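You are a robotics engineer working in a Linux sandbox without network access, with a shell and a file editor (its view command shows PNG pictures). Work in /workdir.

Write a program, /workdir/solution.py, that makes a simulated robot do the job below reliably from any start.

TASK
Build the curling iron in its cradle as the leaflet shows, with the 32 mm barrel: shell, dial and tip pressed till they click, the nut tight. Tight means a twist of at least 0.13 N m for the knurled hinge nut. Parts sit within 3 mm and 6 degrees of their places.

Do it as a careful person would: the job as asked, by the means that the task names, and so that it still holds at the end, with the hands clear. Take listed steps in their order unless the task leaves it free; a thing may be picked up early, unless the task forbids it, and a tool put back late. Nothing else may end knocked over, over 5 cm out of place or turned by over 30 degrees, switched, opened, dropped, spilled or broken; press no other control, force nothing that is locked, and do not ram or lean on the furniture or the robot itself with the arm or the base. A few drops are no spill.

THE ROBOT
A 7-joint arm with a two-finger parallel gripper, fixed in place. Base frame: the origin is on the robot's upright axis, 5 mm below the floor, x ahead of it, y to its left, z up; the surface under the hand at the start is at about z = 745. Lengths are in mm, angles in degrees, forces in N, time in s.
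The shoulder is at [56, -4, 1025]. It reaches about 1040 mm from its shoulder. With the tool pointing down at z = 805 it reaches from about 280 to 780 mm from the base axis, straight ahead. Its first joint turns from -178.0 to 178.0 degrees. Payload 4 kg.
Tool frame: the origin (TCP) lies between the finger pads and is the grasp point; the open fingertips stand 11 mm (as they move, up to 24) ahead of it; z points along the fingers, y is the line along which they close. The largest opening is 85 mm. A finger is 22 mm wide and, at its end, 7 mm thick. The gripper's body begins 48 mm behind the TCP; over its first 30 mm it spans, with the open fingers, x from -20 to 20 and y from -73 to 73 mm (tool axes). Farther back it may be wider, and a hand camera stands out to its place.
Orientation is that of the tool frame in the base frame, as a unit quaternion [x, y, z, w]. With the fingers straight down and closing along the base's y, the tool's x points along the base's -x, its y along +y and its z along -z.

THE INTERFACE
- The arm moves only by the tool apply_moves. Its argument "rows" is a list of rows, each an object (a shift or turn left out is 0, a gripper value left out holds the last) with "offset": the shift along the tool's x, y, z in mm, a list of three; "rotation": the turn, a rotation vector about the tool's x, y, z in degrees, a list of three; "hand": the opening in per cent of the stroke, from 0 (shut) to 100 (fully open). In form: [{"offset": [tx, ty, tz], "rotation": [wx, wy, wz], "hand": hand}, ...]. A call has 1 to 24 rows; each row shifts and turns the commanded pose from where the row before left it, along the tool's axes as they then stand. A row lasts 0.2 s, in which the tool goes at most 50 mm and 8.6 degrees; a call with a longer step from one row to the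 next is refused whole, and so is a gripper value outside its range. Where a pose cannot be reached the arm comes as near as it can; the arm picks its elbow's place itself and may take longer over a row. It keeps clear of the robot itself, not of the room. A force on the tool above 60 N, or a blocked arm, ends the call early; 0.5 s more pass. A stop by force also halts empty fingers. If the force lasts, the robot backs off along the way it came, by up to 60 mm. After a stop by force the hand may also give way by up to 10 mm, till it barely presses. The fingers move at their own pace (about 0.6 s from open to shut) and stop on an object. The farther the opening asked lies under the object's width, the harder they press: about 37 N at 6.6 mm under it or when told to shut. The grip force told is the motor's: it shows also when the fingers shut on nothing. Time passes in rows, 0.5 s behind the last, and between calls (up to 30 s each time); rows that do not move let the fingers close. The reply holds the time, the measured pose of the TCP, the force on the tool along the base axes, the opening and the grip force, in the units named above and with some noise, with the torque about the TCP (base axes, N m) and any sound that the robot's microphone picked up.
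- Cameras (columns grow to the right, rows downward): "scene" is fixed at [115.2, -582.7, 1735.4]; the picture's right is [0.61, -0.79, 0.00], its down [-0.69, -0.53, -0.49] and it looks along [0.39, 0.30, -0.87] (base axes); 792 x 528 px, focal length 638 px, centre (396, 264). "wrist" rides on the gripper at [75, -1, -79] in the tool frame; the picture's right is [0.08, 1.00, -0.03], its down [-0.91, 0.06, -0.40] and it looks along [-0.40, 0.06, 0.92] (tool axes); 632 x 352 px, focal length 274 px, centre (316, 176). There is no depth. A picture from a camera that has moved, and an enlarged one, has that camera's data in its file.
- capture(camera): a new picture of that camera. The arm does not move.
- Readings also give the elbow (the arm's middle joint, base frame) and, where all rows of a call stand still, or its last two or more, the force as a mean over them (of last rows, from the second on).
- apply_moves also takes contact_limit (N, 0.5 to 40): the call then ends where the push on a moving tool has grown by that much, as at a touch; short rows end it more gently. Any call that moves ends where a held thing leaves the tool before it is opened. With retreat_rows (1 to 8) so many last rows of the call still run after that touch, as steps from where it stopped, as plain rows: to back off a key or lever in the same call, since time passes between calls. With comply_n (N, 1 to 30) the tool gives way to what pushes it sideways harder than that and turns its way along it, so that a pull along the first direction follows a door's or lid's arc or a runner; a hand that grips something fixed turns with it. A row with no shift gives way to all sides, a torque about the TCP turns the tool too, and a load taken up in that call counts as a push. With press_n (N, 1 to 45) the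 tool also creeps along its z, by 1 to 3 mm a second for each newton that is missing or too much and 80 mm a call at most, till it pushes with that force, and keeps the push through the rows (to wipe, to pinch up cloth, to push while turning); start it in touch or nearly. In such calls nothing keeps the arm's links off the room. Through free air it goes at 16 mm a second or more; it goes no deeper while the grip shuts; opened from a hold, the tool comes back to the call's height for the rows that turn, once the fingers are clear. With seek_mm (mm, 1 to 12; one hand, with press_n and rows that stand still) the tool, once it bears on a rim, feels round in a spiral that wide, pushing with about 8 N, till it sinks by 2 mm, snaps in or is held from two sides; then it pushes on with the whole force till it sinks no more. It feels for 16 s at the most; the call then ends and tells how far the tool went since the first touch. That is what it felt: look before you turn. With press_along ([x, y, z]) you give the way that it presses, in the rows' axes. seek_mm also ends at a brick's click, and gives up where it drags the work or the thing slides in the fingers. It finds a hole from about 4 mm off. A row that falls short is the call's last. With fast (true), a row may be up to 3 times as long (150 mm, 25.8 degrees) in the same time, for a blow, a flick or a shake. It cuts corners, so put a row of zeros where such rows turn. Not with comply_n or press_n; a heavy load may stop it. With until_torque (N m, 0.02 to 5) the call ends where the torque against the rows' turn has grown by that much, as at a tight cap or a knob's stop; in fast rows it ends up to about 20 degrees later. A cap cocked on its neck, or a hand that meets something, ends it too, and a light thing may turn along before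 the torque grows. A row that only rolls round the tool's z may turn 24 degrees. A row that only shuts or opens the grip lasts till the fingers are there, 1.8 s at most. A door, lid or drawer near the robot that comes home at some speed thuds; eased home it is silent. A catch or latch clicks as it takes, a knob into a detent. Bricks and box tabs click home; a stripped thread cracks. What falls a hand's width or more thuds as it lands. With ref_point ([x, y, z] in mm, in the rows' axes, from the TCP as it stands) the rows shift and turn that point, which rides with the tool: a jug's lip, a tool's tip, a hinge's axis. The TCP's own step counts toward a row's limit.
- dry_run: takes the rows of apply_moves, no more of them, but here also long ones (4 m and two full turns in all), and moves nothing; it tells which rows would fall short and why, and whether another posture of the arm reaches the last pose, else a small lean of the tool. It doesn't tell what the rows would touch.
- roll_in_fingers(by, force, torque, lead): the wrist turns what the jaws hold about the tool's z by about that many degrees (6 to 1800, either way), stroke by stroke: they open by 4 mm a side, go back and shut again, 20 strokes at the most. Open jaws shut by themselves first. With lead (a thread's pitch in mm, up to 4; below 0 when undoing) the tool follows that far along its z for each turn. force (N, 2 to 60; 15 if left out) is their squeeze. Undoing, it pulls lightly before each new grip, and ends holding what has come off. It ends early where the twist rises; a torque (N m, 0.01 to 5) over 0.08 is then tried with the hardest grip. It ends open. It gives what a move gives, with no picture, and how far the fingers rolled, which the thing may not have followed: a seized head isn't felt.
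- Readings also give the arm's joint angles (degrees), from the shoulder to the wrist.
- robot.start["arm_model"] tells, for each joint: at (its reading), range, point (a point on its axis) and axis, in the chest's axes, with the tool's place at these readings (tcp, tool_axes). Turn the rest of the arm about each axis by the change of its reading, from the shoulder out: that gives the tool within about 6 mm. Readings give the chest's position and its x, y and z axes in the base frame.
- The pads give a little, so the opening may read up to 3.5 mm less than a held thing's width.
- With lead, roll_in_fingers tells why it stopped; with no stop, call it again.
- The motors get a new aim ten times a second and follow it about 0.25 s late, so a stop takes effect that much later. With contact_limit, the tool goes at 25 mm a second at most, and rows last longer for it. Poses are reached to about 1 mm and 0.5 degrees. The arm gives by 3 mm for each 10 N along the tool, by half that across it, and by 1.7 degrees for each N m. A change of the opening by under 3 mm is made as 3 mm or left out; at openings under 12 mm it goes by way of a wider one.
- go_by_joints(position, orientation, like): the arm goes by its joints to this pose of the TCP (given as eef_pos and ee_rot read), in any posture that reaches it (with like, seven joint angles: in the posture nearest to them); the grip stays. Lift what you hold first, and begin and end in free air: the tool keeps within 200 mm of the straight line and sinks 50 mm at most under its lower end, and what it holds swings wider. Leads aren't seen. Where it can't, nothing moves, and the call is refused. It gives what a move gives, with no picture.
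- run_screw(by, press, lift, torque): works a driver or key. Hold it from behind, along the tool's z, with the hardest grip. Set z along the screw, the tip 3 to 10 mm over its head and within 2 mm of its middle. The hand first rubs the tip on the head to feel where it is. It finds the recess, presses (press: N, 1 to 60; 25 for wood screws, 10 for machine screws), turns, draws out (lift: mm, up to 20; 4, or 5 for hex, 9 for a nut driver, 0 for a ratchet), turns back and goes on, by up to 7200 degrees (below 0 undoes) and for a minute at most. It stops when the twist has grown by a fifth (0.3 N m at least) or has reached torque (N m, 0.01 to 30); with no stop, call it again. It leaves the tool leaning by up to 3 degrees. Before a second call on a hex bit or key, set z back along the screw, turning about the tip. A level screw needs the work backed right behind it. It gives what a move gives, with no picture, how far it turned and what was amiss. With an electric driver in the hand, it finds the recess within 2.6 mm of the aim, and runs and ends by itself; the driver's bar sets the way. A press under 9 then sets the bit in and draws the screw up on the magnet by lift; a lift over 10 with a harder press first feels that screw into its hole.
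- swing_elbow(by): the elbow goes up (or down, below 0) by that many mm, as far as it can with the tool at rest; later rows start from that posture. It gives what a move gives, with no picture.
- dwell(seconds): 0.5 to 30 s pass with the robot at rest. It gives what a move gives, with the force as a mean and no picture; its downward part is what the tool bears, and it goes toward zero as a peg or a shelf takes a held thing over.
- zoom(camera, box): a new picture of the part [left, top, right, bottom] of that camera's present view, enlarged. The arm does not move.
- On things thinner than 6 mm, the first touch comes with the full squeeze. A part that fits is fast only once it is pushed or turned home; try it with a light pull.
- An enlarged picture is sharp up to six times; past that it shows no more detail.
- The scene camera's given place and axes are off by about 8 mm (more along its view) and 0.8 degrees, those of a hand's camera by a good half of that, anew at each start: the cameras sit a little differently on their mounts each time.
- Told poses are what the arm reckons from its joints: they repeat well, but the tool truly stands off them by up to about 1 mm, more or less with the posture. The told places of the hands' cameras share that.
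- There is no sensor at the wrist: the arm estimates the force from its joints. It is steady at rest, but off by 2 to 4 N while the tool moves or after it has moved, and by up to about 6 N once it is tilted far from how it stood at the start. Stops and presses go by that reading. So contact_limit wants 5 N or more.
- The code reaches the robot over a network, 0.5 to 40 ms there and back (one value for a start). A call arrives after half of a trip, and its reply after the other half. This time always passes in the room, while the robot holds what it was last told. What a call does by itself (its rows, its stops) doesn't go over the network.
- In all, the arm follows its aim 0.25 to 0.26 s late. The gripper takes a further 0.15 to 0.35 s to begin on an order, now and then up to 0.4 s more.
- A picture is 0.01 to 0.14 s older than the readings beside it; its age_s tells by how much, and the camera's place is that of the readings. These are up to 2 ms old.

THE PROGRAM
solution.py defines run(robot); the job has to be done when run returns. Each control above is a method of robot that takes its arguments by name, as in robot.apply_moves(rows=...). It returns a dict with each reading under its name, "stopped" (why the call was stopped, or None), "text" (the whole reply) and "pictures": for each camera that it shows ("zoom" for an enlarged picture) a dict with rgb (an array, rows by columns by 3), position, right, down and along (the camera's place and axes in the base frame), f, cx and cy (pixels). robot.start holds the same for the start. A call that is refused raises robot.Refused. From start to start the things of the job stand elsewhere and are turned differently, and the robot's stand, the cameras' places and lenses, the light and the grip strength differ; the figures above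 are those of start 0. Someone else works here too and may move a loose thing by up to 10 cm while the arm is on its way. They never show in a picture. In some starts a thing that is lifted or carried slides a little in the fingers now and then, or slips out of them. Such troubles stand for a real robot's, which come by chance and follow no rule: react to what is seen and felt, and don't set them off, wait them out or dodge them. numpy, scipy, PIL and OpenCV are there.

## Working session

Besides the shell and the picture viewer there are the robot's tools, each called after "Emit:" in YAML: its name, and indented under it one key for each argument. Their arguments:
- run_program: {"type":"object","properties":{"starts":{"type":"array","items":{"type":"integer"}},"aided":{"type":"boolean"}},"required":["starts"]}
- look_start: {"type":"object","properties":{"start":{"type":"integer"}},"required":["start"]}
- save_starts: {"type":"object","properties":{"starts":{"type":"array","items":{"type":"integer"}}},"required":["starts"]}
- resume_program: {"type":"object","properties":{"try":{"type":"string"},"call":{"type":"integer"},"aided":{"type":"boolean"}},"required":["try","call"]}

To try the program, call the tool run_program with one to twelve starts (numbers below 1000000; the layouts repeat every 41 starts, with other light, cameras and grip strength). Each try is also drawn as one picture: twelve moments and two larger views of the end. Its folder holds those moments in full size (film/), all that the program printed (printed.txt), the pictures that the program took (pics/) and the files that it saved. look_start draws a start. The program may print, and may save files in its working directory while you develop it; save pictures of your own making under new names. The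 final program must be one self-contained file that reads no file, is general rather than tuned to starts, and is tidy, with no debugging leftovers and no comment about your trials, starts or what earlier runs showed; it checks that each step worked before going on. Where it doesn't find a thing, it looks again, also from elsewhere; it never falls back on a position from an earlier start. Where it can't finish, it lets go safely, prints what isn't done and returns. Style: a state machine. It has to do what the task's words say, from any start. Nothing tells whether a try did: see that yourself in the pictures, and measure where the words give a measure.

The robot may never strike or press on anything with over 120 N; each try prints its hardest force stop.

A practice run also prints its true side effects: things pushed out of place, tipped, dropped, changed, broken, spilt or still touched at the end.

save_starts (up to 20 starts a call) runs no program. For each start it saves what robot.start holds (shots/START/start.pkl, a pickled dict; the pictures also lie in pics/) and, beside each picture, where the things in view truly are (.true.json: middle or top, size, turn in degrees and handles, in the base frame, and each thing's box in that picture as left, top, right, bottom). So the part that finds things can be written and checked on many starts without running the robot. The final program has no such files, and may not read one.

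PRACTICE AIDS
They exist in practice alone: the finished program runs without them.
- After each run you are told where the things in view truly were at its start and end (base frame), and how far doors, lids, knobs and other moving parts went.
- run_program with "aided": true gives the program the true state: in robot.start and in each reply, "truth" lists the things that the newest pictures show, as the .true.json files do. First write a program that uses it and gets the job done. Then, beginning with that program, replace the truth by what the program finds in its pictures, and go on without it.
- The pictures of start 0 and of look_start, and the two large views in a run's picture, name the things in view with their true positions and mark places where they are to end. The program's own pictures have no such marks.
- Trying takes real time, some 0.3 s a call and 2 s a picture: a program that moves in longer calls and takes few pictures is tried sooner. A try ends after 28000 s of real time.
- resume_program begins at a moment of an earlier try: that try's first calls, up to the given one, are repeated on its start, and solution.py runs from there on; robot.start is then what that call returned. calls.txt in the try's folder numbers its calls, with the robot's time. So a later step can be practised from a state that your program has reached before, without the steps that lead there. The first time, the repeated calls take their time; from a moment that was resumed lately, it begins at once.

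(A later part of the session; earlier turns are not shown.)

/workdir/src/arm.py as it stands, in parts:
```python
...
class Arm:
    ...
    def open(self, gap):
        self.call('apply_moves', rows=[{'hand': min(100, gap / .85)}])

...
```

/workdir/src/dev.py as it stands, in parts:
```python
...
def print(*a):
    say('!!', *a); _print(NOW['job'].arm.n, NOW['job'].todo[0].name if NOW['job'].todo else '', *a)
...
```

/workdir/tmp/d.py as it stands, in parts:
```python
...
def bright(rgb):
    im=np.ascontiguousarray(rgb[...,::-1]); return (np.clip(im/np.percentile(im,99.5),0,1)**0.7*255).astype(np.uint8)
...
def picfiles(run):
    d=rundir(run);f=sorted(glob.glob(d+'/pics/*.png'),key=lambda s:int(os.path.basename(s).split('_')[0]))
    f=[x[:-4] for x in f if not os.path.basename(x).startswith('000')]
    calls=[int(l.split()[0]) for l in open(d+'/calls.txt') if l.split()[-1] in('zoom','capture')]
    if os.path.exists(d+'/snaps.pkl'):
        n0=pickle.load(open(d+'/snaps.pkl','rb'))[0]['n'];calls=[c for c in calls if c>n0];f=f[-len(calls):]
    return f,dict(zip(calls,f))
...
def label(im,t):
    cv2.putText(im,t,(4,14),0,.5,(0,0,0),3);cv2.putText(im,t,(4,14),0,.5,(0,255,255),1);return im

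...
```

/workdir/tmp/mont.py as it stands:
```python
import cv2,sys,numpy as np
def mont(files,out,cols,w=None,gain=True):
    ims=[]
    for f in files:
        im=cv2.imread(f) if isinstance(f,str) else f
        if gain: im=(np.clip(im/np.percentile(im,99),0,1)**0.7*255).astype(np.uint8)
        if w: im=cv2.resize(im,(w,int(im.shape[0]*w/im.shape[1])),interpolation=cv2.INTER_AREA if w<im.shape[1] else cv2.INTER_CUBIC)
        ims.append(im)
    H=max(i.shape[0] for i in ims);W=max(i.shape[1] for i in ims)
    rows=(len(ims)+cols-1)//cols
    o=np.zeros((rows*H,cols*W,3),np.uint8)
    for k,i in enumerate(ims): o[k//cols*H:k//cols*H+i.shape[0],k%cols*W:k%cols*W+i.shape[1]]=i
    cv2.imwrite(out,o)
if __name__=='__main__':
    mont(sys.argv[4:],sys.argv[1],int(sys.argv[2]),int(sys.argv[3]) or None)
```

View /workdir/tmp/a.png

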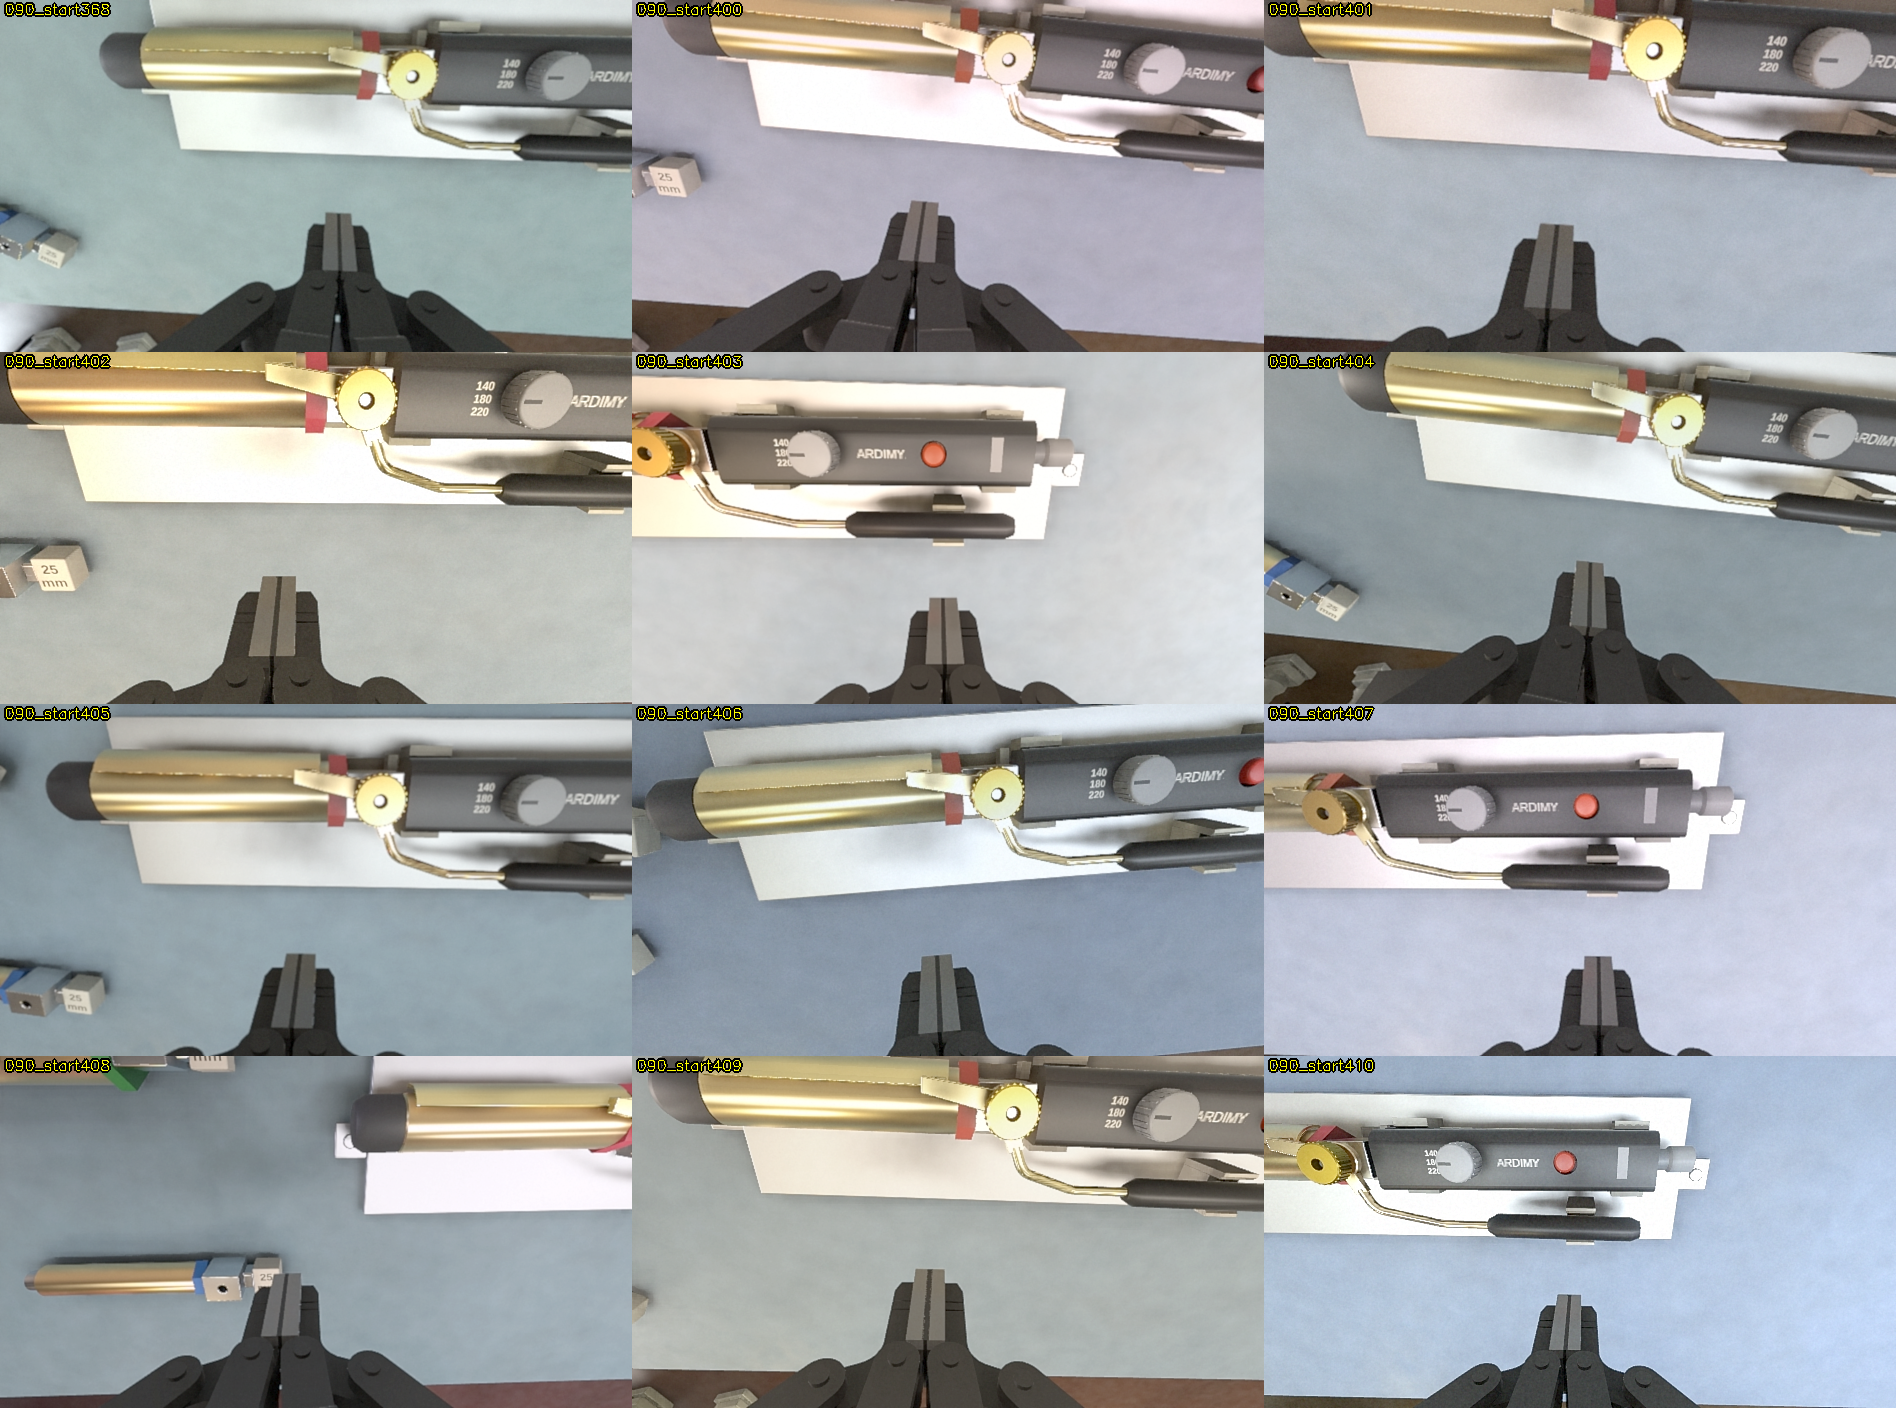

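```bash
cd /workdir && python3 - <<'E'
exec(open('/workdir/tmp/d.py').read())
ims=[]
for n in ('763_wrist','764_zoom'):
    ims.append(label(bright(cv2.imread(f'runs/090_start407/pics/{n}.png')[...,::-1]),'407 '+n))
f,byc=picfiles('090_408')
cs=[c for c in byc if 712<c<775]
print(cs)
for c in cs[:10]:
    ims.append(label(bright(cv2.imread(byc[c]+'.png')[...,::-1]),'408 %d'%c))
mont([cv2.resize(i,(420,int(420*i.shape[0]/i.shape[1]))) for i in ims],'/workdir/tmp/a.png',4,gain=False)
E
awk '{printf "%s:%s%s ", $1, int($2), substr($4,1,1)}' runs/090_start408/calls.txt | cut -c1400-7500
```

```text
[721, 722, 725, 731, 734, 744, 747, 748, 749, 750, 765, 766, 769, 772, 773, 774]
7:254a 178:255a 179:256d 180:256c 181:256z 182:256z 183:258a 184:258a 185:260d 186:260z 187:260z 188:261a 189:264a 190:265d 191:266z 192:266z 193:269a 194:270d 195:270z 196:270z 197:270z 198:271a 199:272a 200:273a 201:273a 202:274a 203:276a 204:277a 205:278a 206:279d 207:279z 208:279z 209:279z 210:283a 211:284d 212:284z 213:284z 214:284z 215:284c 216:285a 217:291a 218:295a 219:295a 220:296a 221:297a 222:297a 223:298a 224:301a 225:301a 226:303a 227:304a 228:305a 229:306a 230:309a 231:310d 232:310c 233:310z 234:310z 235:312a 236:313d 237:313z 238:313z 239:315a 240:318a 241:318a 242:320d 243:320z 244:323a 245:324d 246:324z 247:324z 248:325a 249:327a 250:328a 251:329a 252:335a 253:336d 254:337a 255:340a 256:341d 257:341c 258:343a 259:344s 260:346d 261:346c 262:347a 263:348d 264:348c 265:351a 266:352d 267:352z 268:354a 269:359a 270:360d 271:360z 272:364a 273:365d 274:365z 275:365a 276:366a 277:367a 278:368a 279:368a 280:370a 281:371a 282:372a 283:376a 284:377d 285:378a 286:382a 287:384d 288:384c 289:385a 290:386d 291:386c 292:388a 293:389a 294:390d 295:390c 296:392a 297:393d 298:393z 299:395a 300:399a 301:400d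 302:400z 303:400z 304:403a 305:405d 306:405z 307:405z 308:405a 309:406a 310:407a 311:408a 312:408a 313:410a 314:411a 315:412a 316:421a 317:426a 318:427a 319:427a 320:430a 321:431a 322:432a 323:433a 324:439a 325:440a 326:442s 327:443d 328:443z 329:443z 330:447a 331:448d 332:448z 333:448z 334:449a 335:450a 336:451a 337:451a 338:452a 339:454a 340:455a 341:456a 342:457d 343:457z 344:457z 345:463a 346:465a 347:466a 348:467s 349:468d 350:469z 351:469z 352:469c 353:469a 354:470a 355:471a 356:472a 357:472a 358:476a 359:477a 360:478a 361:479a 362:480a 363:481a 364:484a 365:485d 366:485c 367:486z 368:487a 369:488d 370:488z 371:490a 372:492a 373:493d 374:493z 375:497a 376:498d 377:498z 378:499a 379:500a 380:501a 381:501a 382:503a 383:504a 384:505a 385:506d 386:506z 387:506z 388:510a 389:511s 390:513d 391:513z 392:513z 393:513c 394:514a 395:514a 396:515a 397:519a 398:520a 399:521a 400:522a 401:523a 402:524a 403:528a 404:529d 405:529c 406:529z 407:530a 408:531d 409:531z 410:532a 411:536a 412:539a 413:540a 414:542a 415:545a 416:546d 417:546c 418:546z 419:547a 420:549d 421:549z 422:550a 423:554a 424:555a 425:556d 426:556z 427:560a 428:561d 429:561z 430:561a 431:562a 432:563a 433:564a 434:564a 435:566a 436:567a 437:568a 438:569d 439:569z 440:575a 441:577a 442:578s 443:580d 444:580z 445:580c 446:580z 447:580z 448:581a 449:581a 450:582a 451:583a 452:584a 453:585a 454:588a 455:590a 456:592a 457:594a 458:596a 459:598a 460:600a 461:602a 462:603a 463:604a 464:605a 465:606a 466:609a 467:610d 468:610c 469:611z 470:612a 471:613d 472:613z 473:615a 474:616d 475:616c 476:616z 477:617a 478:618a 479:619d 480:619z 481:621a 482:622d 483:622c 484:622z 485:623a 486:624a 487:625d 488:625z 489:626a 490:629a 491:632a 492:633a 493:635a 494:638a 495:639d 496:639c 497:639z 498:641a 499:641a 500:643d 501:643z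 502:644a 503:646a 504:647a 505:648d 506:648z 507:648z 508:652a 509:653d 510:653z 511:653z 512:653z 513:654a 514:655a 515:656a 516:656a 517:657a 518:659a 519:661a 520:662a 521:663d 522:663z 523:663z 524:663z 525:668a 526:671a 527:672a 528:673d 529:673z 530:673z 531:673z 532:673c 533:674a 534:675a 535:675a 536:676a 537:681a 538:683a 539:685a 540:687a 541:691a 542:696a 543:696a 544:697a 545:698a 546:699a 547:701a 548:704a 549:705d 550:705c 551:705z 552:705z 553:707a 554:708d 555:708z 556:708z 557:710a 558:712a 559:713d 560:713z 561:714a 562:715a 563:717a 564:718d 565:718z 566:721a 567:723d 568:723z 569:723a 570:724a 571:725a 572:726a 573:727a 574:729a 575:729a 576:731d 577:731z 578:736a 579:737a 580:739s 581:740d 582:740z 583:740c 584:740z 585:741a 586:741a 587:742a 588:743a 589:744a 590:746a 591:749a 592:751a 593:755a 594:755a 595:756a 596:758a 597:758a 598:760a 599:763a 600:763a 601:765d 602:765c 603:765z 604:766a 605:767a 606:768d 607:768z 608:768z 609:769a 610:773a 611:774d 612:774z 613:774z 614:774z 615:777a 616:779d 617:779z 618:779z 619:779z 620:779a 621:780a 622:781a 623:782a 624:782a 625:784a 626:785a 627:786a 628:787d 629:787z 630:787z 631:787z 632:793a 633:798a 634:799a 635:801s 636:802d 637:802z 638:802z 639:802z 640:802c 641:802z 642:803a 643:804a 644:805a 645:805a 646:810a 647:811d 648:811z 649:811z 650:811z 651:814a 652:815a 653:816a 654:817a 655:818a 656:819a 657:823a 658:824d 659:824c 660:824z 661:824z 662:824z 663:825a 664:826a 665:827d 666:827z 667:827z 668:829a 669:832a 670:833a 671:834d 672:834z 673:837a 674:838d 675:838z 676:839a 677:840a 678:841a 679:841a 680:842a 681:844a 682:845a 683:846a 684:847d 685:847z 686:852a 687:853a 688:854d 689:854z 690:854c 691:854z 692:855a 693:856a 694:856a 695:857a 696:858a 697:860a 698:896r 699:896a 700:897a 701:942r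 702:943a 703:944a 704:989r 705:990a 706:991a 707:1044r 708:1044a 709:1045a 710:1057r 711:1059a 712:1059a 713:1071r 714:1072a 715:1073a 716:1074a 717:1075a 718:1076a 719:1078a 720:1079d 721:1079c 722:1079z 723:1081a 724:1082d 725:1082z 726:1083a 727:1087a 728:1087a 729:1088s 730:1089d 731:1089z 732:1093a 733:1094d 734:1094z 735:1095a 736:1095a 737:1096a 738:1097a 739:1097a 740:1099a 741:1100a 742:1101a 743:1102d 744:1102z 745:1108a 746:1109d 747:1109z 748:1109c 749:1109z 750:1109z 751:1111a 752:1112a 753:1113a 754:1113a 755:1114a 756:1117a 757:1118a 758:1119a 759:1120a 760:1121a 761:1122a 762:1123a 763:1126a 764:1127d 765:1127c 766:1127z 767:1129a 768:1130d 769:1130z 770:1132a 771:1133d 772:1133c 773:1133z 774:1133z 775:1134a 776:1135a 777:1136d 778:1136z 779:1136z 780:1139a 781:1140a 782:1141d 783:1141c 784:1141z 785:1141z 786:1142a 787:1143d 788:1143z 789:1143z 790:1145a 791:1146d 792:1146c 793:1146z 794:1146z 795:1146z 796:1147a 797:1149d 798:1149z 799:1149z 800:1151a 801:1152d 802:1152c 803:1152z 804:1154a 805:1155d 806:1155z 807:1158a 808:1158a 809:1159d 810:1159c 811:1159z 812:1161a 813:1162d 814:1162z 815:1164a 816:1166d 817:1166c 818:1166z 819:1168a 820:1169a 821:1170d 822:1170z 823:1173a 824:1174a 
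```

View /workdir/tmp/a.png

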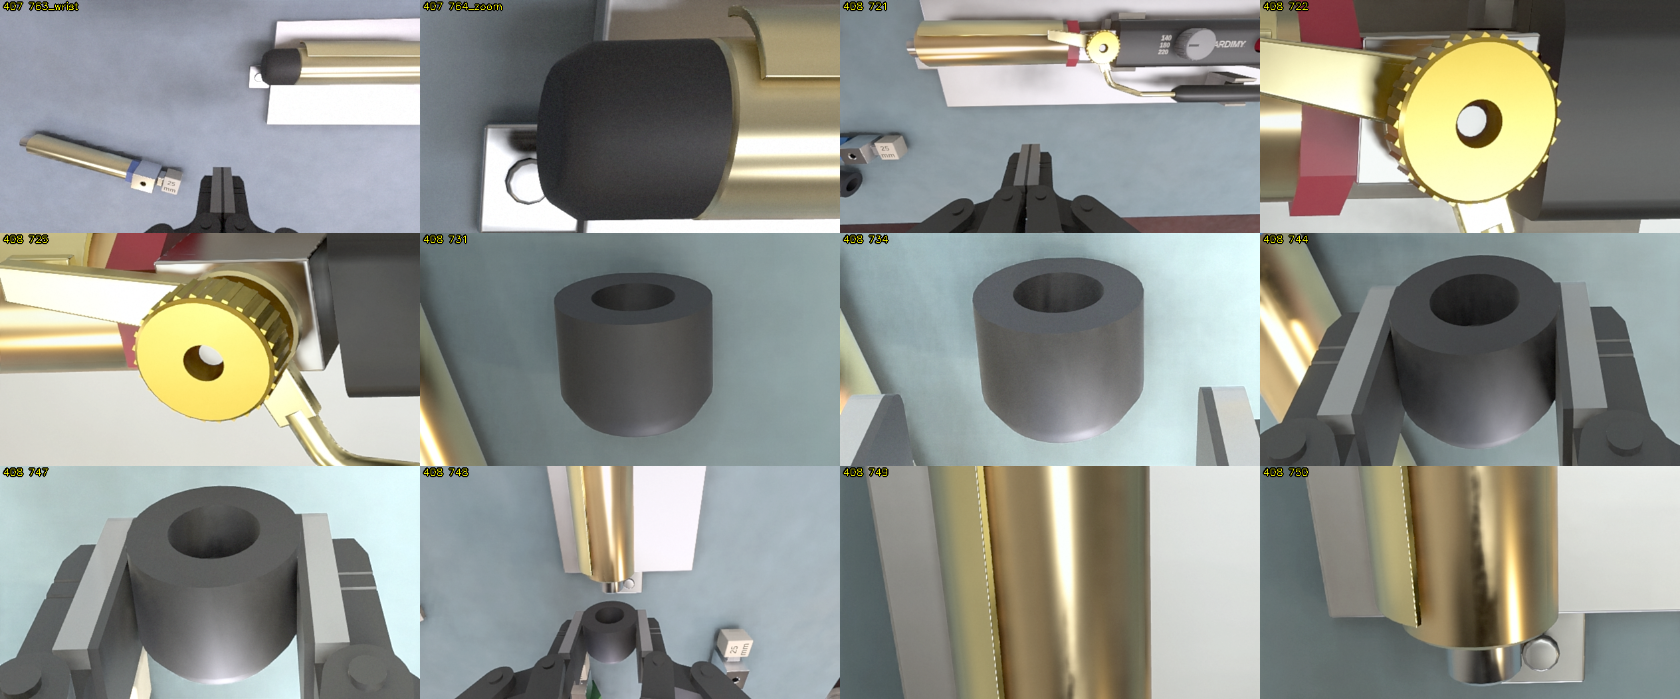

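```bash
cd /workdir && cat src/arm.py src/plan.py
```

```text
# ---------------------------------------------------------------- the arm

class Trouble(Exception):
    """A step didn't go as it should."""


class Kinematics:
    """The arm's joints, to tell beforehand which poses it reaches with its elbow up."""

    def __init__(self, start):
        model = start['arm_model']
        chest = pose(start['chest position'], np.array(start['chest axes']).T)
        self.at, self.range = np.array(model['at']), np.array(model['range'])
        self.points = apply(chest, model['point'])
        self.axes = np.array(model['axis']) @ chest[:3, :3].T
        self.axes /= norm(self.axes)[:, None]
        self.tool = chest @ pose(model['tcp'], Rotation.from_matrix(np.array(model['tool_axes']).T).as_matrix())
        self.column = self.points[0] * (1, 1, 0)
        self.wrist = (self.tool[:3, 3] - self.points[5]) @ self.tool[:3, 2]

    def forward(self, joints):
        T, points, axes = np.eye(4), [], []
        for point, axis, turn in zip(self.points, self.axes, joints - self.at):
            points.append(apply(T, point))
            axes.append(T[:3, :3] @ axis)
            R = rot(axis * turn)
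            T = T @ pose(point - R @ point, R)
        return T @ self.tool, np.array(points), np.array(axes)

    def joints(self, T):
        """Joint angles for this pose, or None."""
        _, azimuth, _, spin, _, _ = self.polar(T)
        q, ease = np.array([azimuth, 35, 0, 70, 0, 75, spin]), np.array([1, 1, .2, 1, 1, 1, 1])
        for _ in range(40):
            F, points, axes = self.forward(q)
            error = np.r_[T[:3, 3] - F[:3, 3], 5 * rotvec(T[:3, :3] @ F[:3, :3].T)]
            if norm(error) < .2:
                return q
            J = np.vstack([np.cross(axes, F[:3, 3] - points).T, 286 * axes.T])
            step = ease * (J.T @ np.linalg.solve((J * ease) @ J.T + 25 * np.eye(6), error))
            q = q + np.degrees(step) * min(1, .4 / abs(step).max())
        return None

    def spare(self, joints):
        """By how much these angles are within the range that is comfortable to work in."""
        left = np.minimum(joints - self.range[:, 0], self.range[:, 1] - joints)
        return min(left.min() - 4, (left[6] - 20) / 4, (joints[3] - 22) / 3)

    def stretches_wrist(self, path, *ends):
        """Whether a leaning hand comes so near to in line with the forearm on this path, nearer than at these ends,
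        that the wrist may flip over.
        """
        def least_bend(poses):
            postures = (self.joints(T) for T in poses if tilt(T) < 169)
            return min((joints[5] for joints in postures if joints is not None), default=90)

        return least_bend(path) < min(15, least_bend(ends) - 2)

    def polar(self, T):
        """A pose as the wrist's radius and azimuth, the TCP's height, and the hand's spin and two leans."""
        wrist = T[:3, 3] - self.wrist * T[:3, 2] - self.column
        R = rot(-heading(wrist) * Z) @ T[:3, :3] @ rot(180 * X)
        lean = tipping(Z, R[:, 2])
        return np.array([norm(wrist[:2]), heading(wrist), T[2, 3], heading(rot(-lean) @ R[:, 0]), *lean[:2]])

    def from_polar(self, c):
        radius, azimuth, height, spin, *lean = c
        R = rot(azimuth * Z) @ rot((*lean, 0)) @ rot(spin * Z) @ rot(180 * X)
        position = self.column + radius * rot(azimuth * Z)[:, 0] + self.wrist * R[:, 2]
        return pose((*position[:2], height), R)

    def arc(self, A, B):
        """Poses from A to B, a row apart, round the robot's column and within the last joint's range."""
        a, b = self.polar(A), self.polar(B)
        radius, azimuth, height, spin, *lean = b - a
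        way = norm([radius, np.radians(azimuth) * (max(a[0], b[0]) + 100), height]) + 5 * norm(lean)
        turn = abs(azimuth + spin) + norm(lean)
        n = max(1, int(np.ceil(way / 44)), int(np.ceil(turn / 8)))
        return [self.from_polar(a + (b - a) * (i + 1) / n) for i in range(n)]


class Arm:
    """The robot's controls in the base frame. `aim` is the pose that the arm was last told."""

    def __init__(self, robot):
        self.robot, self.heard = robot, ''
        self._read(robot.start)
        self.aim = self.pose
        self.kinematics = Kinematics(robot.start)
        picture = robot.start['pictures']['wrist']
        self.lens = dict(picture, rgb=np.zeros_like(picture['rgb']))
        self.mount, self.camera_fix = inv(self.pose) @ camera_of(picture), np.eye(4)

    def _read(self, reply):
        self.reply, self.at_rest = reply, False
        self.pose = pose(reply['eef_pos'], Rotation.from_quat(reply['ee_rot']).as_matrix())

    def call(self, name, **arguments):
        reply = getattr(self.robot, name)(**arguments)
        if name not in ('capture', 'zoom'):
            self._read(reply)
            self.heard += reply['text']
        return reply

    def rest(self):
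        if not self.at_rest:
            self.call('dwell', seconds=.6)
            self.at_rest = True

    @property
    def gap(self):
        return self.reply['finger_gap']

    def follow(self, poses, **options):
        """Pass through these poses, a row each. Tells whether the arm came to the end without a touch."""
        for i in range(0, len(poses), 24):
            path = [self.aim, *poses[i:i + 24]]
            steps = [change(A, B) for A, B in zip(path, path[1:])]
            rows = [{'offset': d[:3].tolist(), 'rotation': d[3:].tolist()} for d in steps]
            reply = self.call('apply_moves', rows=rows, **options)
            if 'as much as was asked' in (reply['stopped'] or ''):
                self.aim = self._stopped_at(path)
                return False
            if reply['stopped'] or 'out of reach' in reply['text']:
                self.aim = self.pose
                raise Trouble(reply['stopped'] or 'out of reach')
            self.aim = path[-1]
        off = change(self.aim, self.pose)
        if 'contact_limit' not in options:
            self.aim = moved(self.aim, self.aim, off * (.5 if norm(off[:3]) < 1.2 else .9))
        return True

    def _stopped_at(self, path):
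        """Where a stop leaves the aim: on a straight path, as far along it as the tool got."""
        start, way = path[0][:3, 3], path[-1][:3, 3] - path[0][:3, 3]
        if norm(change(path[0], path[-1])[3:]) > 1 or norm(way) < .1:
            return self.pose
        return pose(start + way * ((self.pose[:3, 3] - start) @ way) / (way @ way), path[-1][:3, :3])

    def line(self, T, step=44, **options):
        return self.follow(straight(self.aim, T, step), **options)

    def settle(self, T, way):
        """Go to a pose, and take up what the readings show it to be off across the way."""
        for tolerance in (.25, .3, .35, .4, .5):
            self.line(T)
            if norm(np.cross(way, (T - self.pose)[:3, 3])) < tolerance:
                break

    def push(self, direction, force):
        """Push till the force is reached, and ease off there."""
        return not self.line(pose(direction * (12 + .6 * force)) @ self.aim, step=1.6, contact_limit=force)

    def climb(self, height):
        """Go straight up. With a joint at its end a row falls a little short and ends the call, so ask again."""
        for _ in range(9):
            try:
                return self.line(raised(self.aim, height - self.aim[2, 3]))
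            except Trouble:
                if self.reply['stopped']:
                    raise
        return False

    @property
    def contorted(self):
        """Whether a joint is at its end, or the wrist has flipped over, as it may where it is nearly stretched."""
        return 'out of reach' in self.reply['text'] or self.reply['joint angles'][5] < 0

    def raise_elbow(self):
        if abs(self.reply['joint angles'][2]) > 28:
            self.call('swing_elbow', by=300)

    def jump(self, T):
        """Go to a pose by the joints, into the posture with the elbow up."""
        self.call('go_by_joints', position=T[:3, 3].tolist(), like=self.kinematics.joints(T).tolist(),
                  orientation=Rotation.from_matrix(T[:3, :3]).as_quat().tolist())
        self.aim = T

    def open(self, gap):
        self.call('apply_moves', rows=[{'hand': min(100, gap / .85)}])

    def shut(self):
        self.open(0)

    def view(self, T):
        """The empty picture that the hand's camera would have at this pose of the tool."""
        camera = T @ self.mount
        axes = dict(zip(('right', 'down', 'along', 'position'), camera[:3].T))
        return Shot(dict(self.lens, **axes), self.camera_fix, [(hand_shape(round(self.gap)), T)])

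    def shot(self, box=None):
        """A picture of the hand's camera, whole or of a box in it. Its data tell the tool's pose best."""
        self.rest()
        if box is None:
            picture = self.call('capture', camera='wrist')['pictures']['wrist']
        else:
            picture = self.call('zoom', camera='wrist', box=[int(b) for b in box])['pictures']['zoom']
        self.pose = camera_of(picture) @ inv(self.mount)
        return Shot(picture, self.camera_fix, [(hand_shape(round(self.gap)), self.pose)])

    def shots(self, points, margin=6, most=3):
        """Enlarged pictures that together show these points, as far as they are in view."""
        view = self.view(self.pose)
        points = np.vstack([points + margin * k * axis for axis in (X, Y) for k in (-1, 1)])
        uv = view.project(points)
        uv = uv[(uv > -20).all(1) & (uv < view.size + 20).all(1)]
        if not len(uv):
            return []
        uv = np.clip(uv, 0, view.size)
        long_side = np.argmax(np.ptp(uv, axis=0) / view.size)
        count = int(np.clip(np.ceil(2.6 * np.ptp(uv[:, long_side]) / view.size[long_side]), 1, most))
        cuts = np.linspace(uv[:, long_side].min(), uv[:, long_side].max(), count + 1)
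        shots = []
        for lo, hi in zip(cuts, cuts[1:]):
            part = uv[(uv[:, long_side] > lo - 8) & (uv[:, long_side] < hi + 8)]
            if len(part):
                size = view.size * np.clip((np.ptp(part, axis=0) / view.size).max(), .2, 1)
                corner = np.clip((part.min(0) + part.max(0) - size) / 2, 0, view.size - size)
                shots.append(self.shot([*corner, *(corner + size)]))
        return shots


# ---------------------------------------------------------------- planning

# A grasp, in the part's frame: the tool's pose, the fingers' gap on the part and before it, whether the part can be
# put in with it, how far the closing fingers may turn it, and what is to point up when it is put back on the table.
Grasp = namedtuple('Grasp', 'tool width opening final askew lands', defaults=(False, 0, Z))


def backed(T, distance):
    """A tool pose drawn back along the fingers."""
    return T @ flat(z=-distance)


def tool_at(grip, yaw, pitch, roll, opening):
    """The tool's pose with the pads at the grip's point and no corner of a fingertip below it."""
    T = down((*grip.point[:2], 0), yaw, pitch, roll) @ flat(z=10 - fingertips(grip.width))
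    corners = list(product((-11, 11), (-opening / 2 - 7, opening / 2 + 7), [fingertips(grip.width)]))
    return raised(T, grip.point[2] - apply(T, corners)[:, 2].min())


@lru_cache(None)
def grasps_of(part):
    """All ways to take a part, with their cost, the best first."""
    options = []
    for rank, grip in enumerate([*part.grips, *part.handles]):
        leans = product((0, 10, 20, 30, 40, 50, -10, -20), (0, -6, 6, -20, 20))
        for (turn, yaw), (pitch, roll), spare in product(enumerate(grip.yaws), leans, (14, 8)):
            askew = 0 if grip.yaws is ANY else (yaw + 45) % 90 - 45
            opening = min(85, round(grip.width + spare + 1.1 * abs(askew)))
            final = rank < len(part.grips) and not pitch and not roll
            cost = (4 * rank + .2 * turn + (14 - spare) + 60 * (not final)
                    + max(pitch, -2 * pitch) + roll ** 2 / 2 + abs(askew))
            options.append((cost, Grasp(tool_at(grip, yaw, pitch, roll, opening), grip.width, opening, final, askew)))
    return sorted(options, key=lambda option: option[0])


@lru_cache(None)
def turning_grasps(part, up):
    """Ways to take a part that lies with this direction up, so that it can be put down nearer to upright.

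    The hand leans to one side as it takes the part and to the other as it lets go, with its fingertips just
    clear of the table both times. The last resort is not to turn the part, only to bring it to a better place.
    """
    up, hull, options = unit(up), part.shape.hull, []
    aims = [Z] if up[2] > -.9 else [T[2, :3] for T in part.tumbled if 80 < tilt(T) < 120]
    axes = [unit(np.cross(up, aim)) for aim in aims]
    if abs(up @ part.axis) > .9:
        axes = [rot(yaw * up) @ across(up)[0] for yaw in range(0, 360, 30)]
    swings, spares = [(*swing, 0, 0) for swing in part.swings], (8,) if part.waist else (14, 6)
    if part.waist:
        swings += product([0], [0], [0], (0, 28, -28, 45, -45))
    else:
        swings += product((0, 25, -25), [0], (0, 90), (0, 7, -7))
    for (rank, (lean, turn, yaw, aside)), axis, side, spare in product(enumerate(swings), axes, (1, -1), spares):
        axis = rot(yaw * up) @ axis
        back, lands = rot(lean * axis) @ up, rot(turn * axis) @ up
        closing = side * (unit(np.cross(X, back)) if part.waist else axis)
        R = np.c_[np.cross(back, closing), closing, -back]
        middle = aside * R[:, 0] + (part.waist or (hull.min(0) + hull.max(0)) / 2)
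        span = ((part.shape.section(middle) if part.waist else hull) - middle) @ closing
        width = np.ptp(span)
        middle, opening = middle + closing * (span.min() + width / 2), round(width + spare)
        corners = np.array(list(product((-11, 11), (-opening / 2 - 7, opening / 2 + 7), [0]))) @ R.T + middle
        ways = np.array([up, lands])
        room = (corners @ ways.T).min(0) - (hull @ ways.T).min(0) - (2, .5)
        if part.waist or not turn:
            shift = back * min(17, *room / (ways @ back))
        else:
            shift = np.linalg.pinv(ways) @ room
        grasp = Grasp(backed(pose(middle - shift, R), fingertips(width)), width, opening, lands=lands)
        blind = not part.waist and R[:, 0] @ up > 0     # the camera would not see which end of it is the top
        if width > 8 or shift @ back > 2:       # the fingertips have to get past the middle of a wire
            options.append((2 * rank + 9 * blind + (width * bool(part.waist) if turn else 100), grasp))
    return sorted(options, key=lambda option: option[0])


def between(a, A, b, B):
    """How far two shapes at their poses are apart, at least."""
    return min(a.distance(apply(inv(A) @ B, b.cloud)).min(), b.distance(apply(inv(B) @ A, a.cloud)).min())


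class Bench:
    """Where the things stand, and where there is room between them."""

    def __init__(self, kinematics):
        self.kinematics = kinematics
        self.table = 740.
        self.at = {COLUMN: pose(kinematics.column + self.table * Z)}
        self.outline = None

    def others(self, *skip):
        return [(thing.shape, T) for thing, T in self.at.items() if thing not in skip]

    def room(self, shape, T, *skip):
        """How far a shape at this pose is from the nearest thing, at least."""
        room = 60.
        mine = apply(T, shape.hull)
        for thing, K in self.at.items():
            local, hull = apply(inv(K), mine), thing.shape.hull
            apart = np.maximum(local.min(0) - hull.max(0), hull.min(0) - local.max(0)).max()
            if thing not in skip and apart - thing.margin < room:
                room = min(room, between(shape, T, thing.shape, K) - thing.margin)
        return room

    def off_lane(self, thing, T):
        """How far a thing at this pose is from the lane, beyond the cradle's end, in which the tip is put on."""
        seat = self.at[CRADLE] @ pose(np.sum([LOWER.seat, BARREL.seat, TIP.seat], 0))
        grasp = grasps_of(TIP)[0][1]
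        load = (TIP.shape, np.eye(4)), (hand_shape(grasp.opening - 6), grasp.tool)
        return min(between(thing.shape, T, shape, seat @ flat(x) @ K) for shape, K in load for x in (0, -TIP.entry))

    def spans_cradle(self, thing):
        """Whether a thing reaches over the strip of the cradle on which the iron is built."""
        local = apply(inv(self.at[CRADLE]) @ self.at[thing], thing.shape.cloud)
        return (abs(local[:, :2] - (15, 0)) < (185, 25)).all(1).any()

    def reaches(self, *poses, barely=False):
        """Whether the arm gets to all these poses, with ease or barely, and with its forearm clear of the leaflet."""
        for T in poses:
            joints = self.kinematics.joints(T)
            if joints is None or self.kinematics.spare(joints) < -3 * barely:
                return False
            points = self.kinematics.forward(joints)[1]
            forearm = np.linspace(points[3], points[5], 8)
            if LEAFLET in self.at:
                if LEAFLET.shape.distance(apply(inv(self.at[LEAFLET]), forearm)).min() < 75 - 10 * barely:
                    return False
        return True

    def grasp(self, part, T, limit=np.inf, drawback=lambda grasp: 0):
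        """The best way to take a part at this pose, or None. The drawback adds to the cost of each."""
        best, elsewhere = None, self.at.get(part)
        self.at[part] = T
        options = grasps_of(part) if tilt(T) < 50 else []
        if tilt(T) > 20:
            options = sorted(options + turning_grasps(part, tuple(T[2, :3].round(2))), key=lambda option: option[0])
        for cost, grasp in options:
            if cost >= limit:
                break
            G, hand = T @ grasp.tool, hand_shape(grasp.opening)
            radius, _, _, spin, _, _ = self.kinematics.polar(G)
            if not 235 < radius < 735 or abs(spin) > 165 or apply(G, hand.hull)[:, 2].min() < self.table + 1:
                continue
            way = [backed(G, distance) for distance in (0, 15, 35, 60, 90)]
            room = min(self.room(hand, S) for S in way)
            cost += 8 * max(0, 6 - room)
            if -7.5 < room < 1.5:       # at a pinch, the hand may pass closer by the leaflet
                room = min(room + 7, *(self.room(hand, S, LEAFLET) for S in way))
            cost += 200 * max(0, 1.5 - room) + drawback(grasp)
            if (room > -.5 and cost < limit and self.room(hand, raised(G, 80), part) > 3
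                    and self.reaches(G, backed(G, 90), raised(G, 90))):
                best, limit = grasp, cost
        self.at.pop(part) if elsewhere is None else self.at.update({part: elsewhere})
        return best

    def free_place(self, part, held, tool, grasp):
        """A pose on the table, near by, where the held part can be put down and then taken in a better way."""
        now, k = tool @ held, self.kinematics
        upright = grasp.lands[2] > .5
        put = part.resting(now[:3, :3], grasp.lands)
        rest = part.resting(put[:3, :3], Z) if upright else put
        options = []
        for radius, azimuth, turn in product(range(330, 680, 30), range(-110, 70, 4), range(-150, 151, 30)):
            yaw = azimuth - heading(now[:3, 3] - k.column) + turn
            place = flat(*(k.column + radius * rot(azimuth * Z)[:, 0])[:2], self.table, yaw)
            options.append((norm((place @ put - now)[:2, 3]) + abs(turn), place))
        options.sort(key=lambda option: option[0])
        for (room, anyhow), (_, place) in product(((30, False), (12, False), (12, True)), options):
            T, G = place @ put, place @ put @ inv(held)
            if (self.room(part.shape, T) > room and self.room(hand_shape(grasp.opening), G) > room / 2
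                    and inland(self.outline, apply(T, part.shape.hull)) > room + 15
                    and self.reaches(G, raised(G, 90), backed(G, 60))
                    and (anyhow or not k.stretches_wrist(k.arc(tool, G), tool))
                    and self.grasp(part, place @ rest, limit=15 if upright else 60)):
                return T
        raise Trouble('no free place on the table')

    def route(self, A, B, load):
        """A way from A to B, as low as is safe, in two legs: up and across, and down.

        The load lists (shape, pose in the tool frame).
        """
        k = self.kinematics
        points = np.vstack([apply(T, shape.hull) for shape, T in load])

        def over(T, height):
            return raised(T, max(0, self.table + height - apply(T, points)[:, 2].min()))

        def beside(T, radius, swing, lean):
            own, azimuth, height, spin, *leans = k.polar(T)
            return k.from_polar([radius or own, azimuth + swing, height, spin, *np.multiply(leans, lean)])

        def room(S):
            return min(apply(S, points)[:, 2].min() - self.table, *(self.room(shape, S @ T) for shape, T in load))

        leans = (1, 0) if min(tilt(A), tilt(B)) < 155 else (1,)
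        detours = product((False, True), (0, -15, 15), (40, 60, 85, 130, 200, 300), (None, 500, 420, 340), leans)
        for anyhow, swing, height, radius, lean in detours:
            stops = [over(A, height), over(B, height)]
            ends = [(max(room(S), 4) - 3, S[:3, 3]) for S in stops]
            if radius or not lean:
                stops[1:1] = [over(beside(T, radius, swing, lean), height) for T in stops]
            across = [T for P, Q in zip(stops, stops[1:]) for T in k.arc(P, Q)]
            clear = (room(S) > min(14, *(least + .05 * norm(S[:3, 3] - end) for least, end in ends))
                     for S in [stops[0], *across])
            if self.reaches(*stops, barely=True) and all(clear) and (anyhow or not k.stretches_wrist(across, A, B)):
                return k.arc(A, stops[0]) + across, k.arc(stops[-1], B)
        raise Trouble('no free way')
```

```bash
cd /workdir && python3 - <<'E'
exec(open('/workdir/tmp/d.py').read())
ims=[]
f,byc=picfiles('090_408')
cs=[c for c in byc if 242<c<308]
print(cs)
for c in cs[:16]:
    ims.append(label(bright(cv2.imread(byc[c]+'.png')[...,::-1]),'408 %d'%c))
mont([cv2.resize(i,(420,int(420*i.shape[0]/i.shape[1]))) for i in ims],'/workdir/tmp/a.png',4,gain=False)
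E
```

```text
[243, 246, 247, 257, 261, 264, 267, 271, 274, 288, 291, 295, 298, 302, 303, 306, 307]
```

View /workdir/tmp/a.png

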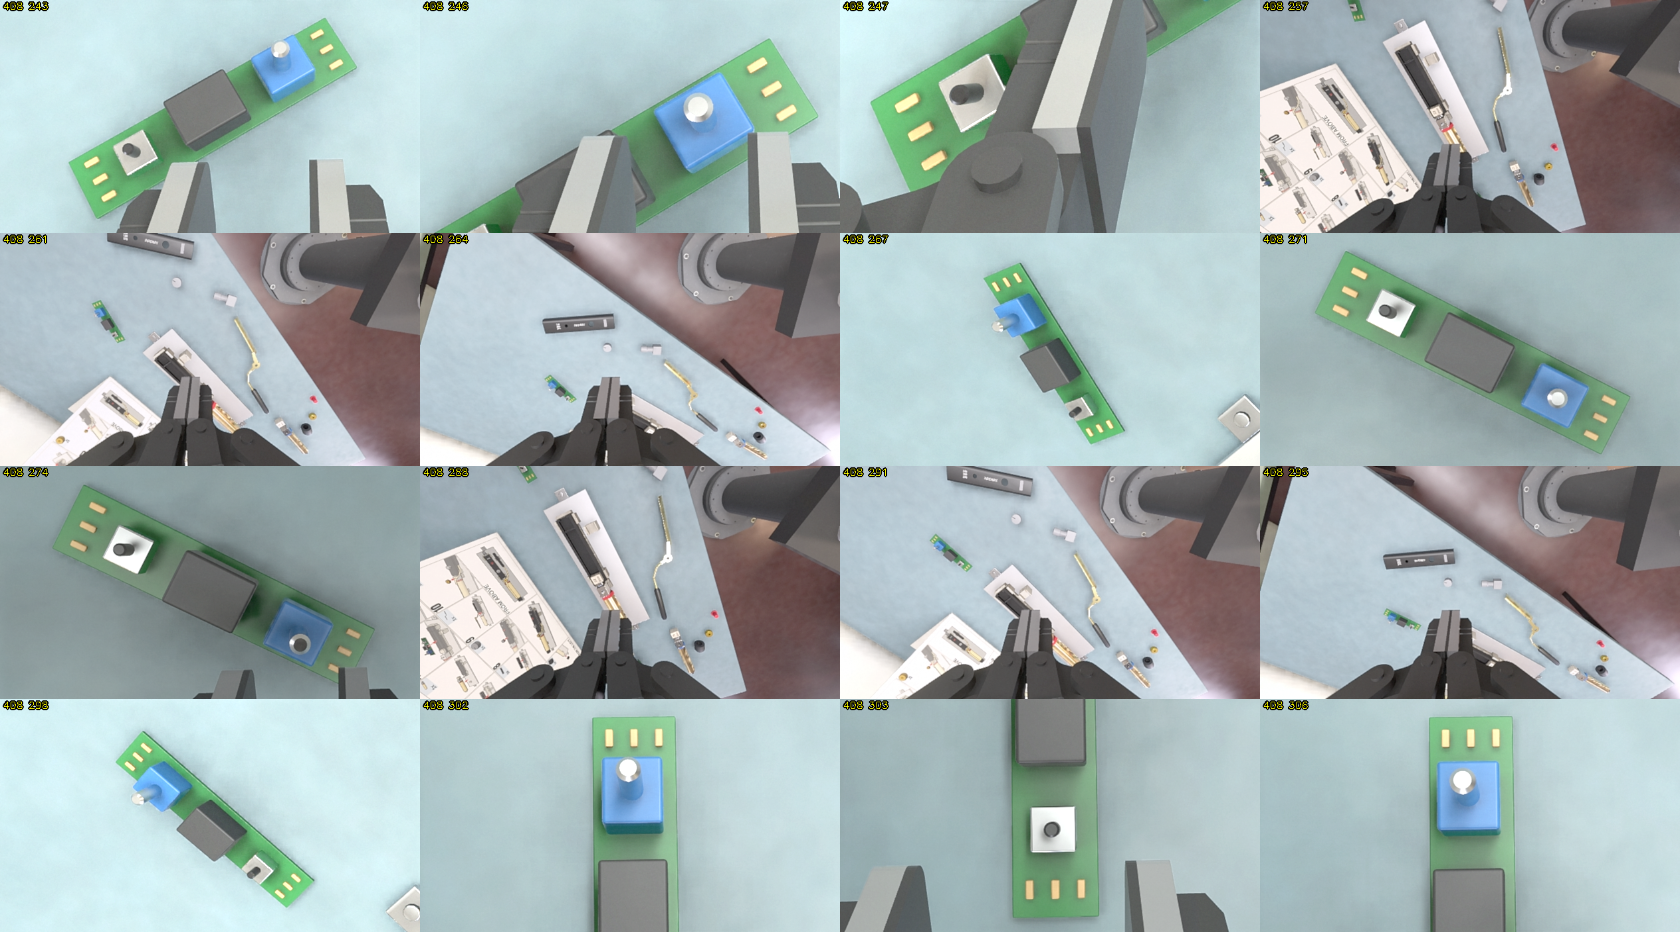

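```bash
cd /workdir && grep -l "left the tool" runs/*/printed.txt | while read f; do echo "$(dirname $f | cut -c6-): $(grep -c 'left the tool' $f) $(grep 'left the tool' $f | head -2 | cut -c1-40 | tr '\n' '|')"; done | tail -70; ls -d runs/*_start{39,80,121,162,203,244} 2>/dev/null; cat src/dev.py
```

```text
014_start14: 1 45 t63 held  F [-1.6, 0.1, 1.5] gap 0.0 |
032_start9: 1 476 dial carry: stopped in row 8: the he|
035_start50: 1 447 dial carry: stopped in row 6: the he|
036_start50: 1 stopped in row 1: the held thing left th|
039_start50: 1 498 dial look_for_part: stopped in row 6|
044_start89: 1 445 upper shell carry: stopped in row 17|
054_start179: 1 511 dial carry: stopped in row 16: the h|
059_start226: 1 621 clamp carry: stopped in row 3: the h|
062_start246: 1 398 upper shell carry: stopped in row 8:|
062_start253: 1 290 swivel take: stopped in row 2: the h|
063_start268: 1 164 lower shell carry: stopped in row 6:|
066_start30: 1 take: stopped in row 2: the held thing l|
066_start37: 1 carry: stopped in row 7: the held thing |
067_start30: 1 135 lower shell set_down: stopped in row|
074_start121: 1 138 lower shell set_down: stopped in row|
074_start76: 1 289 swivel take: stopped in row 2: the h|
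074_start79: 1 531 dial set_down: stopped in row 7: the|
078_start116: 1 carry: stopped in row 9: the held thing |
083_start11: 1 463 upper shell set_down: stopped in row|
090_start408: 2 set_down: stopped in row 8: the held thi|set_down: stopped in row 1: the held thi|
runs/066_start39
runs/067_start39
runs/068_start39
runs/069_start39
runs/072_start39
runs/072_start80
runs/073_start39
runs/074_start121


# ---- development hooks
import pickle, time, sys, os, traceback
np.set_printoptions(precision=2, suppress=True, linewidth=200)
LOG, LINES, NOW = [], [], {'state': ''}
def say(*a): LINES.append(' '.join(str(x) for x in a))
_print = print
def print(*a):
    say('!!', *a); _print(NOW['job'].arm.n, NOW['job'].todo[0].name if NOW['job'].todo else '', *a)
def xyy(T): return np.r_[T[:3, 3], Rotation.from_matrix(T[:3, :3]).as_euler('ZYX', degrees=True)]
_call, _shot = Arm.call, Arm.shot
def call(self, name, **a):
    self.n = getattr(self, 'n', 0) + 1
    r = _call(self, name, **a)
    if r.get('truth'): self.truth = r['truth']
    if name not in ('capture', 'zoom'):
        base = 'clock eef_pos ee_rot ft_force moment finger_gap gripper_force joint elbow chest mean joints stopped truth'.split()
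        extra = [l for l in r['text'].split('\n') if l.strip() and l.split(':')[0].split()[0] not in base]
        job = NOW['job']; fine = NOW.get('state') in FINE
        if name != 'swing_elbow' and (extra or r['stopped'] or (fine and 'contact_limit' in a) or a.get('rows', [{}])[0].get('hand') == 0 and NOW.get('state') == 'take'):
            e = ''
            if fine: e = 'err %s rot %s' % (job.bench.at[CRADLE][:3, :3].T @ (self.pose - job.goal)[:3, 3], change(job.goal, self.pose, job.bench.at[CRADLE])[3:].round(1))
            say('     ', self.n, name[:5], a.get('contact_limit', ''), e, 'F', r.get('mean force', r['ft_force']), 'gap', r['finger_gap'], (r['stopped'] or '').split(': the force on the tool changed')[0], ' | '.join(extra))
    return r
FINE = ('insert', 'press', 'screw', 'release', 'check', 'lay', 'twist')
def shot(self, box=None):
    s = _shot(self, box)
    self.k = getattr(self, 'k', 0) + 1
    s.meta = dict(k=self.k, n=self.n, kind='wrist' if box is None else 'zoom', T=self.pose, gap=self.gap, fix=self.camera_fix)
    return s
Arm.call, Arm.shot = call, shot
ALL = [CRADLE, LEAFLET, COLUMN, *PLAINEST_FIRST]
BYSHAPE = {id(t.shape): t for t in ALL}
BYSHAPE.update({id(t.peg): Thing('peg ' + t.name, t.peg) for t in STEPS if t.peg})
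def record(tag, shots, thing, T, fit):
    LOG.append(dict(tag=tag, shots=[s.meta for s in shots], name=thing.name, T=fit.pose, T0=T, share=fit.share, part=NOW['job'].todo[0].name if NOW['job'].todo else '', state=NOW['state'],
                    hiders=[(BYSHAPE[id(s)].name, K) for s, K in shots[0].hiders[1:] if id(s) in BYSHAPE] if shots else [], truth=getattr(NOW['job'].arm, 'truth', None)))
    job = NOW['job']; F = T
    if tag == 'sight_held': F = pose(T[:3, 3], job.arm.pose[:3, :3])
    say('   #%d' % (len(LOG) - 1), tag, thing.name, len(shots), '%.2f' % fit.share, change(T, fit.pose, F))
_refine, _match, _calibrate = refine, match, calibrate
def refine(shots, shape, T, *a, **k):
    fit = _refine(shots, shape, T, *a, **k); tag = sys._getframe(1).f_code.co_name
    if tag == '<genexpr>': tag = sys._getframe(2).f_code.co_name
    if tag == 'from_two_sides': tag = sys._getframe(3).f_code.co_name
    if tag == 'sight_built': T = NOW['job'].seat(BYSHAPE[id(shape)])
    if tag == 'sight_held': T = NOW['job'].arm.pose @ NOW['job'].held
    if tag == 'sight_host': T = NOW['job'].bench.at[NOW['job'].part.host]
    if hasattr(Job, tag) and id(shape) in BYSHAPE: record(tag, shots, BYSHAPE[id(shape)], T, fit)
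    return fit
def match(shots, thing, T, *a, **k):
    fit = _match(shots, thing, T, *a, **k); tag = sys._getframe(1).f_code.co_name
    if hasattr(Job, tag): record(tag, shots, thing, T[0], fit)
    return fit
def calibrate(*a):
    r = _calibrate(*a); say('   calib', xyy(r[0])[:4], change(np.eye(4), r[1]), '%.2f' % r[2]); return r
def traced(name):
    inner = getattr(Job, name)
    def state(self):
        NOW['state'] = name; t = time.process_time()
        more = ''
        if name == 'take': more = 'polar %s final %s opening %s width %s' % (self.arm.kinematics.polar(self.goal).round(), self.grasp.final, self.grasp.opening, self.grasp.width)
        say(getattr(self.arm, 'n', 0), 't%.0f cpu%.0f' % (self.arm.reply['clock'], t), name.upper(), self.todo[0].name if self.todo else '', more)
        SNAPS.append(snapshot(self, name))
        return inner(self)
    state.__name__ = name
    setattr(Job, name, state)
SNAPS = []
def snapshot(job, state):
    d = {k: v for k, v in vars(job).items() if k not in ('arm', 'bench', 'todo', 'overview', 'failed', 'grasp', 'find_cradle', 'faults')}
    return pickle.loads(pickle.dumps(dict(n=getattr(job.arm, 'n', 0), state=state, job=d, todo=[p.name for p in job.todo], grasp=job.grasp and tuple(job.grasp), at={t.name: T for t, T in job.bench.at.items()}, table=job.bench.table,
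        outline=job.bench.outline, fix=job.arm.camera_fix, aim=job.arm.aim, mount=job.arm.mount, start=NOW['start'])))
_names = list(vars(Job))
for _n in _names[_names.index('find_cradle'):]:
    if not _n.startswith('_') and _n not in ('sits_well', 'let_go'): traced(_n)
def run(robot):
    S = globals().get('RESUME')
    if S:
        now = robot.start; robot.start = dict(S['start']); robot.start['pictures'] = {'wrist': dict(S['start']['pictures']['wrist'], rgb=np.zeros((352, 632, 3), np.uint8))}
    NOW['start'] = dict(robot.start, truth=None, pictures={'wrist': dict(robot.start['pictures']['wrist'], rgb=None)})
    job = NOW['job'] = Job(robot)
    if S:
        by = {t.name: t for t in ALL}; a = job.arm; a._read(now); a.aim, a.camera_fix, a.n = S['aim'], S['fix'], S['n']
        vars(job).update(S['job']); job.todo = [by[n] for n in S['todo']]; job.grasp = S['grasp'] and Grasp(*S['grasp'])
        job.bench.at = {by[n]: T for n, T in S['at'].items()}; job.bench.table = S['table']; job.bench.outline = S['outline'] if 'outline' in S else cv2.convexHull(np.float32(np.vstack([np.array(S['covered']) + d for d in ((50, 0), (-50, 0), (0, 50), (0, -50))])))
        job.find_cradle = getattr(job, S['state'])
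    global PATIENCE; PATIENCE = 6
    try: job.run()
    except Exception: print(traceback.format_exc()[-900:])
    finally:
        _print('cpu %.0f' % time.process_time())
        pickle.dump(LOG, open('log.pkl', 'wb')); pickle.dump(SNAPS, open('snaps.pkl', 'wb')); open('log.txt', 'w').write('\n'.join(LINES) + '\n')
```

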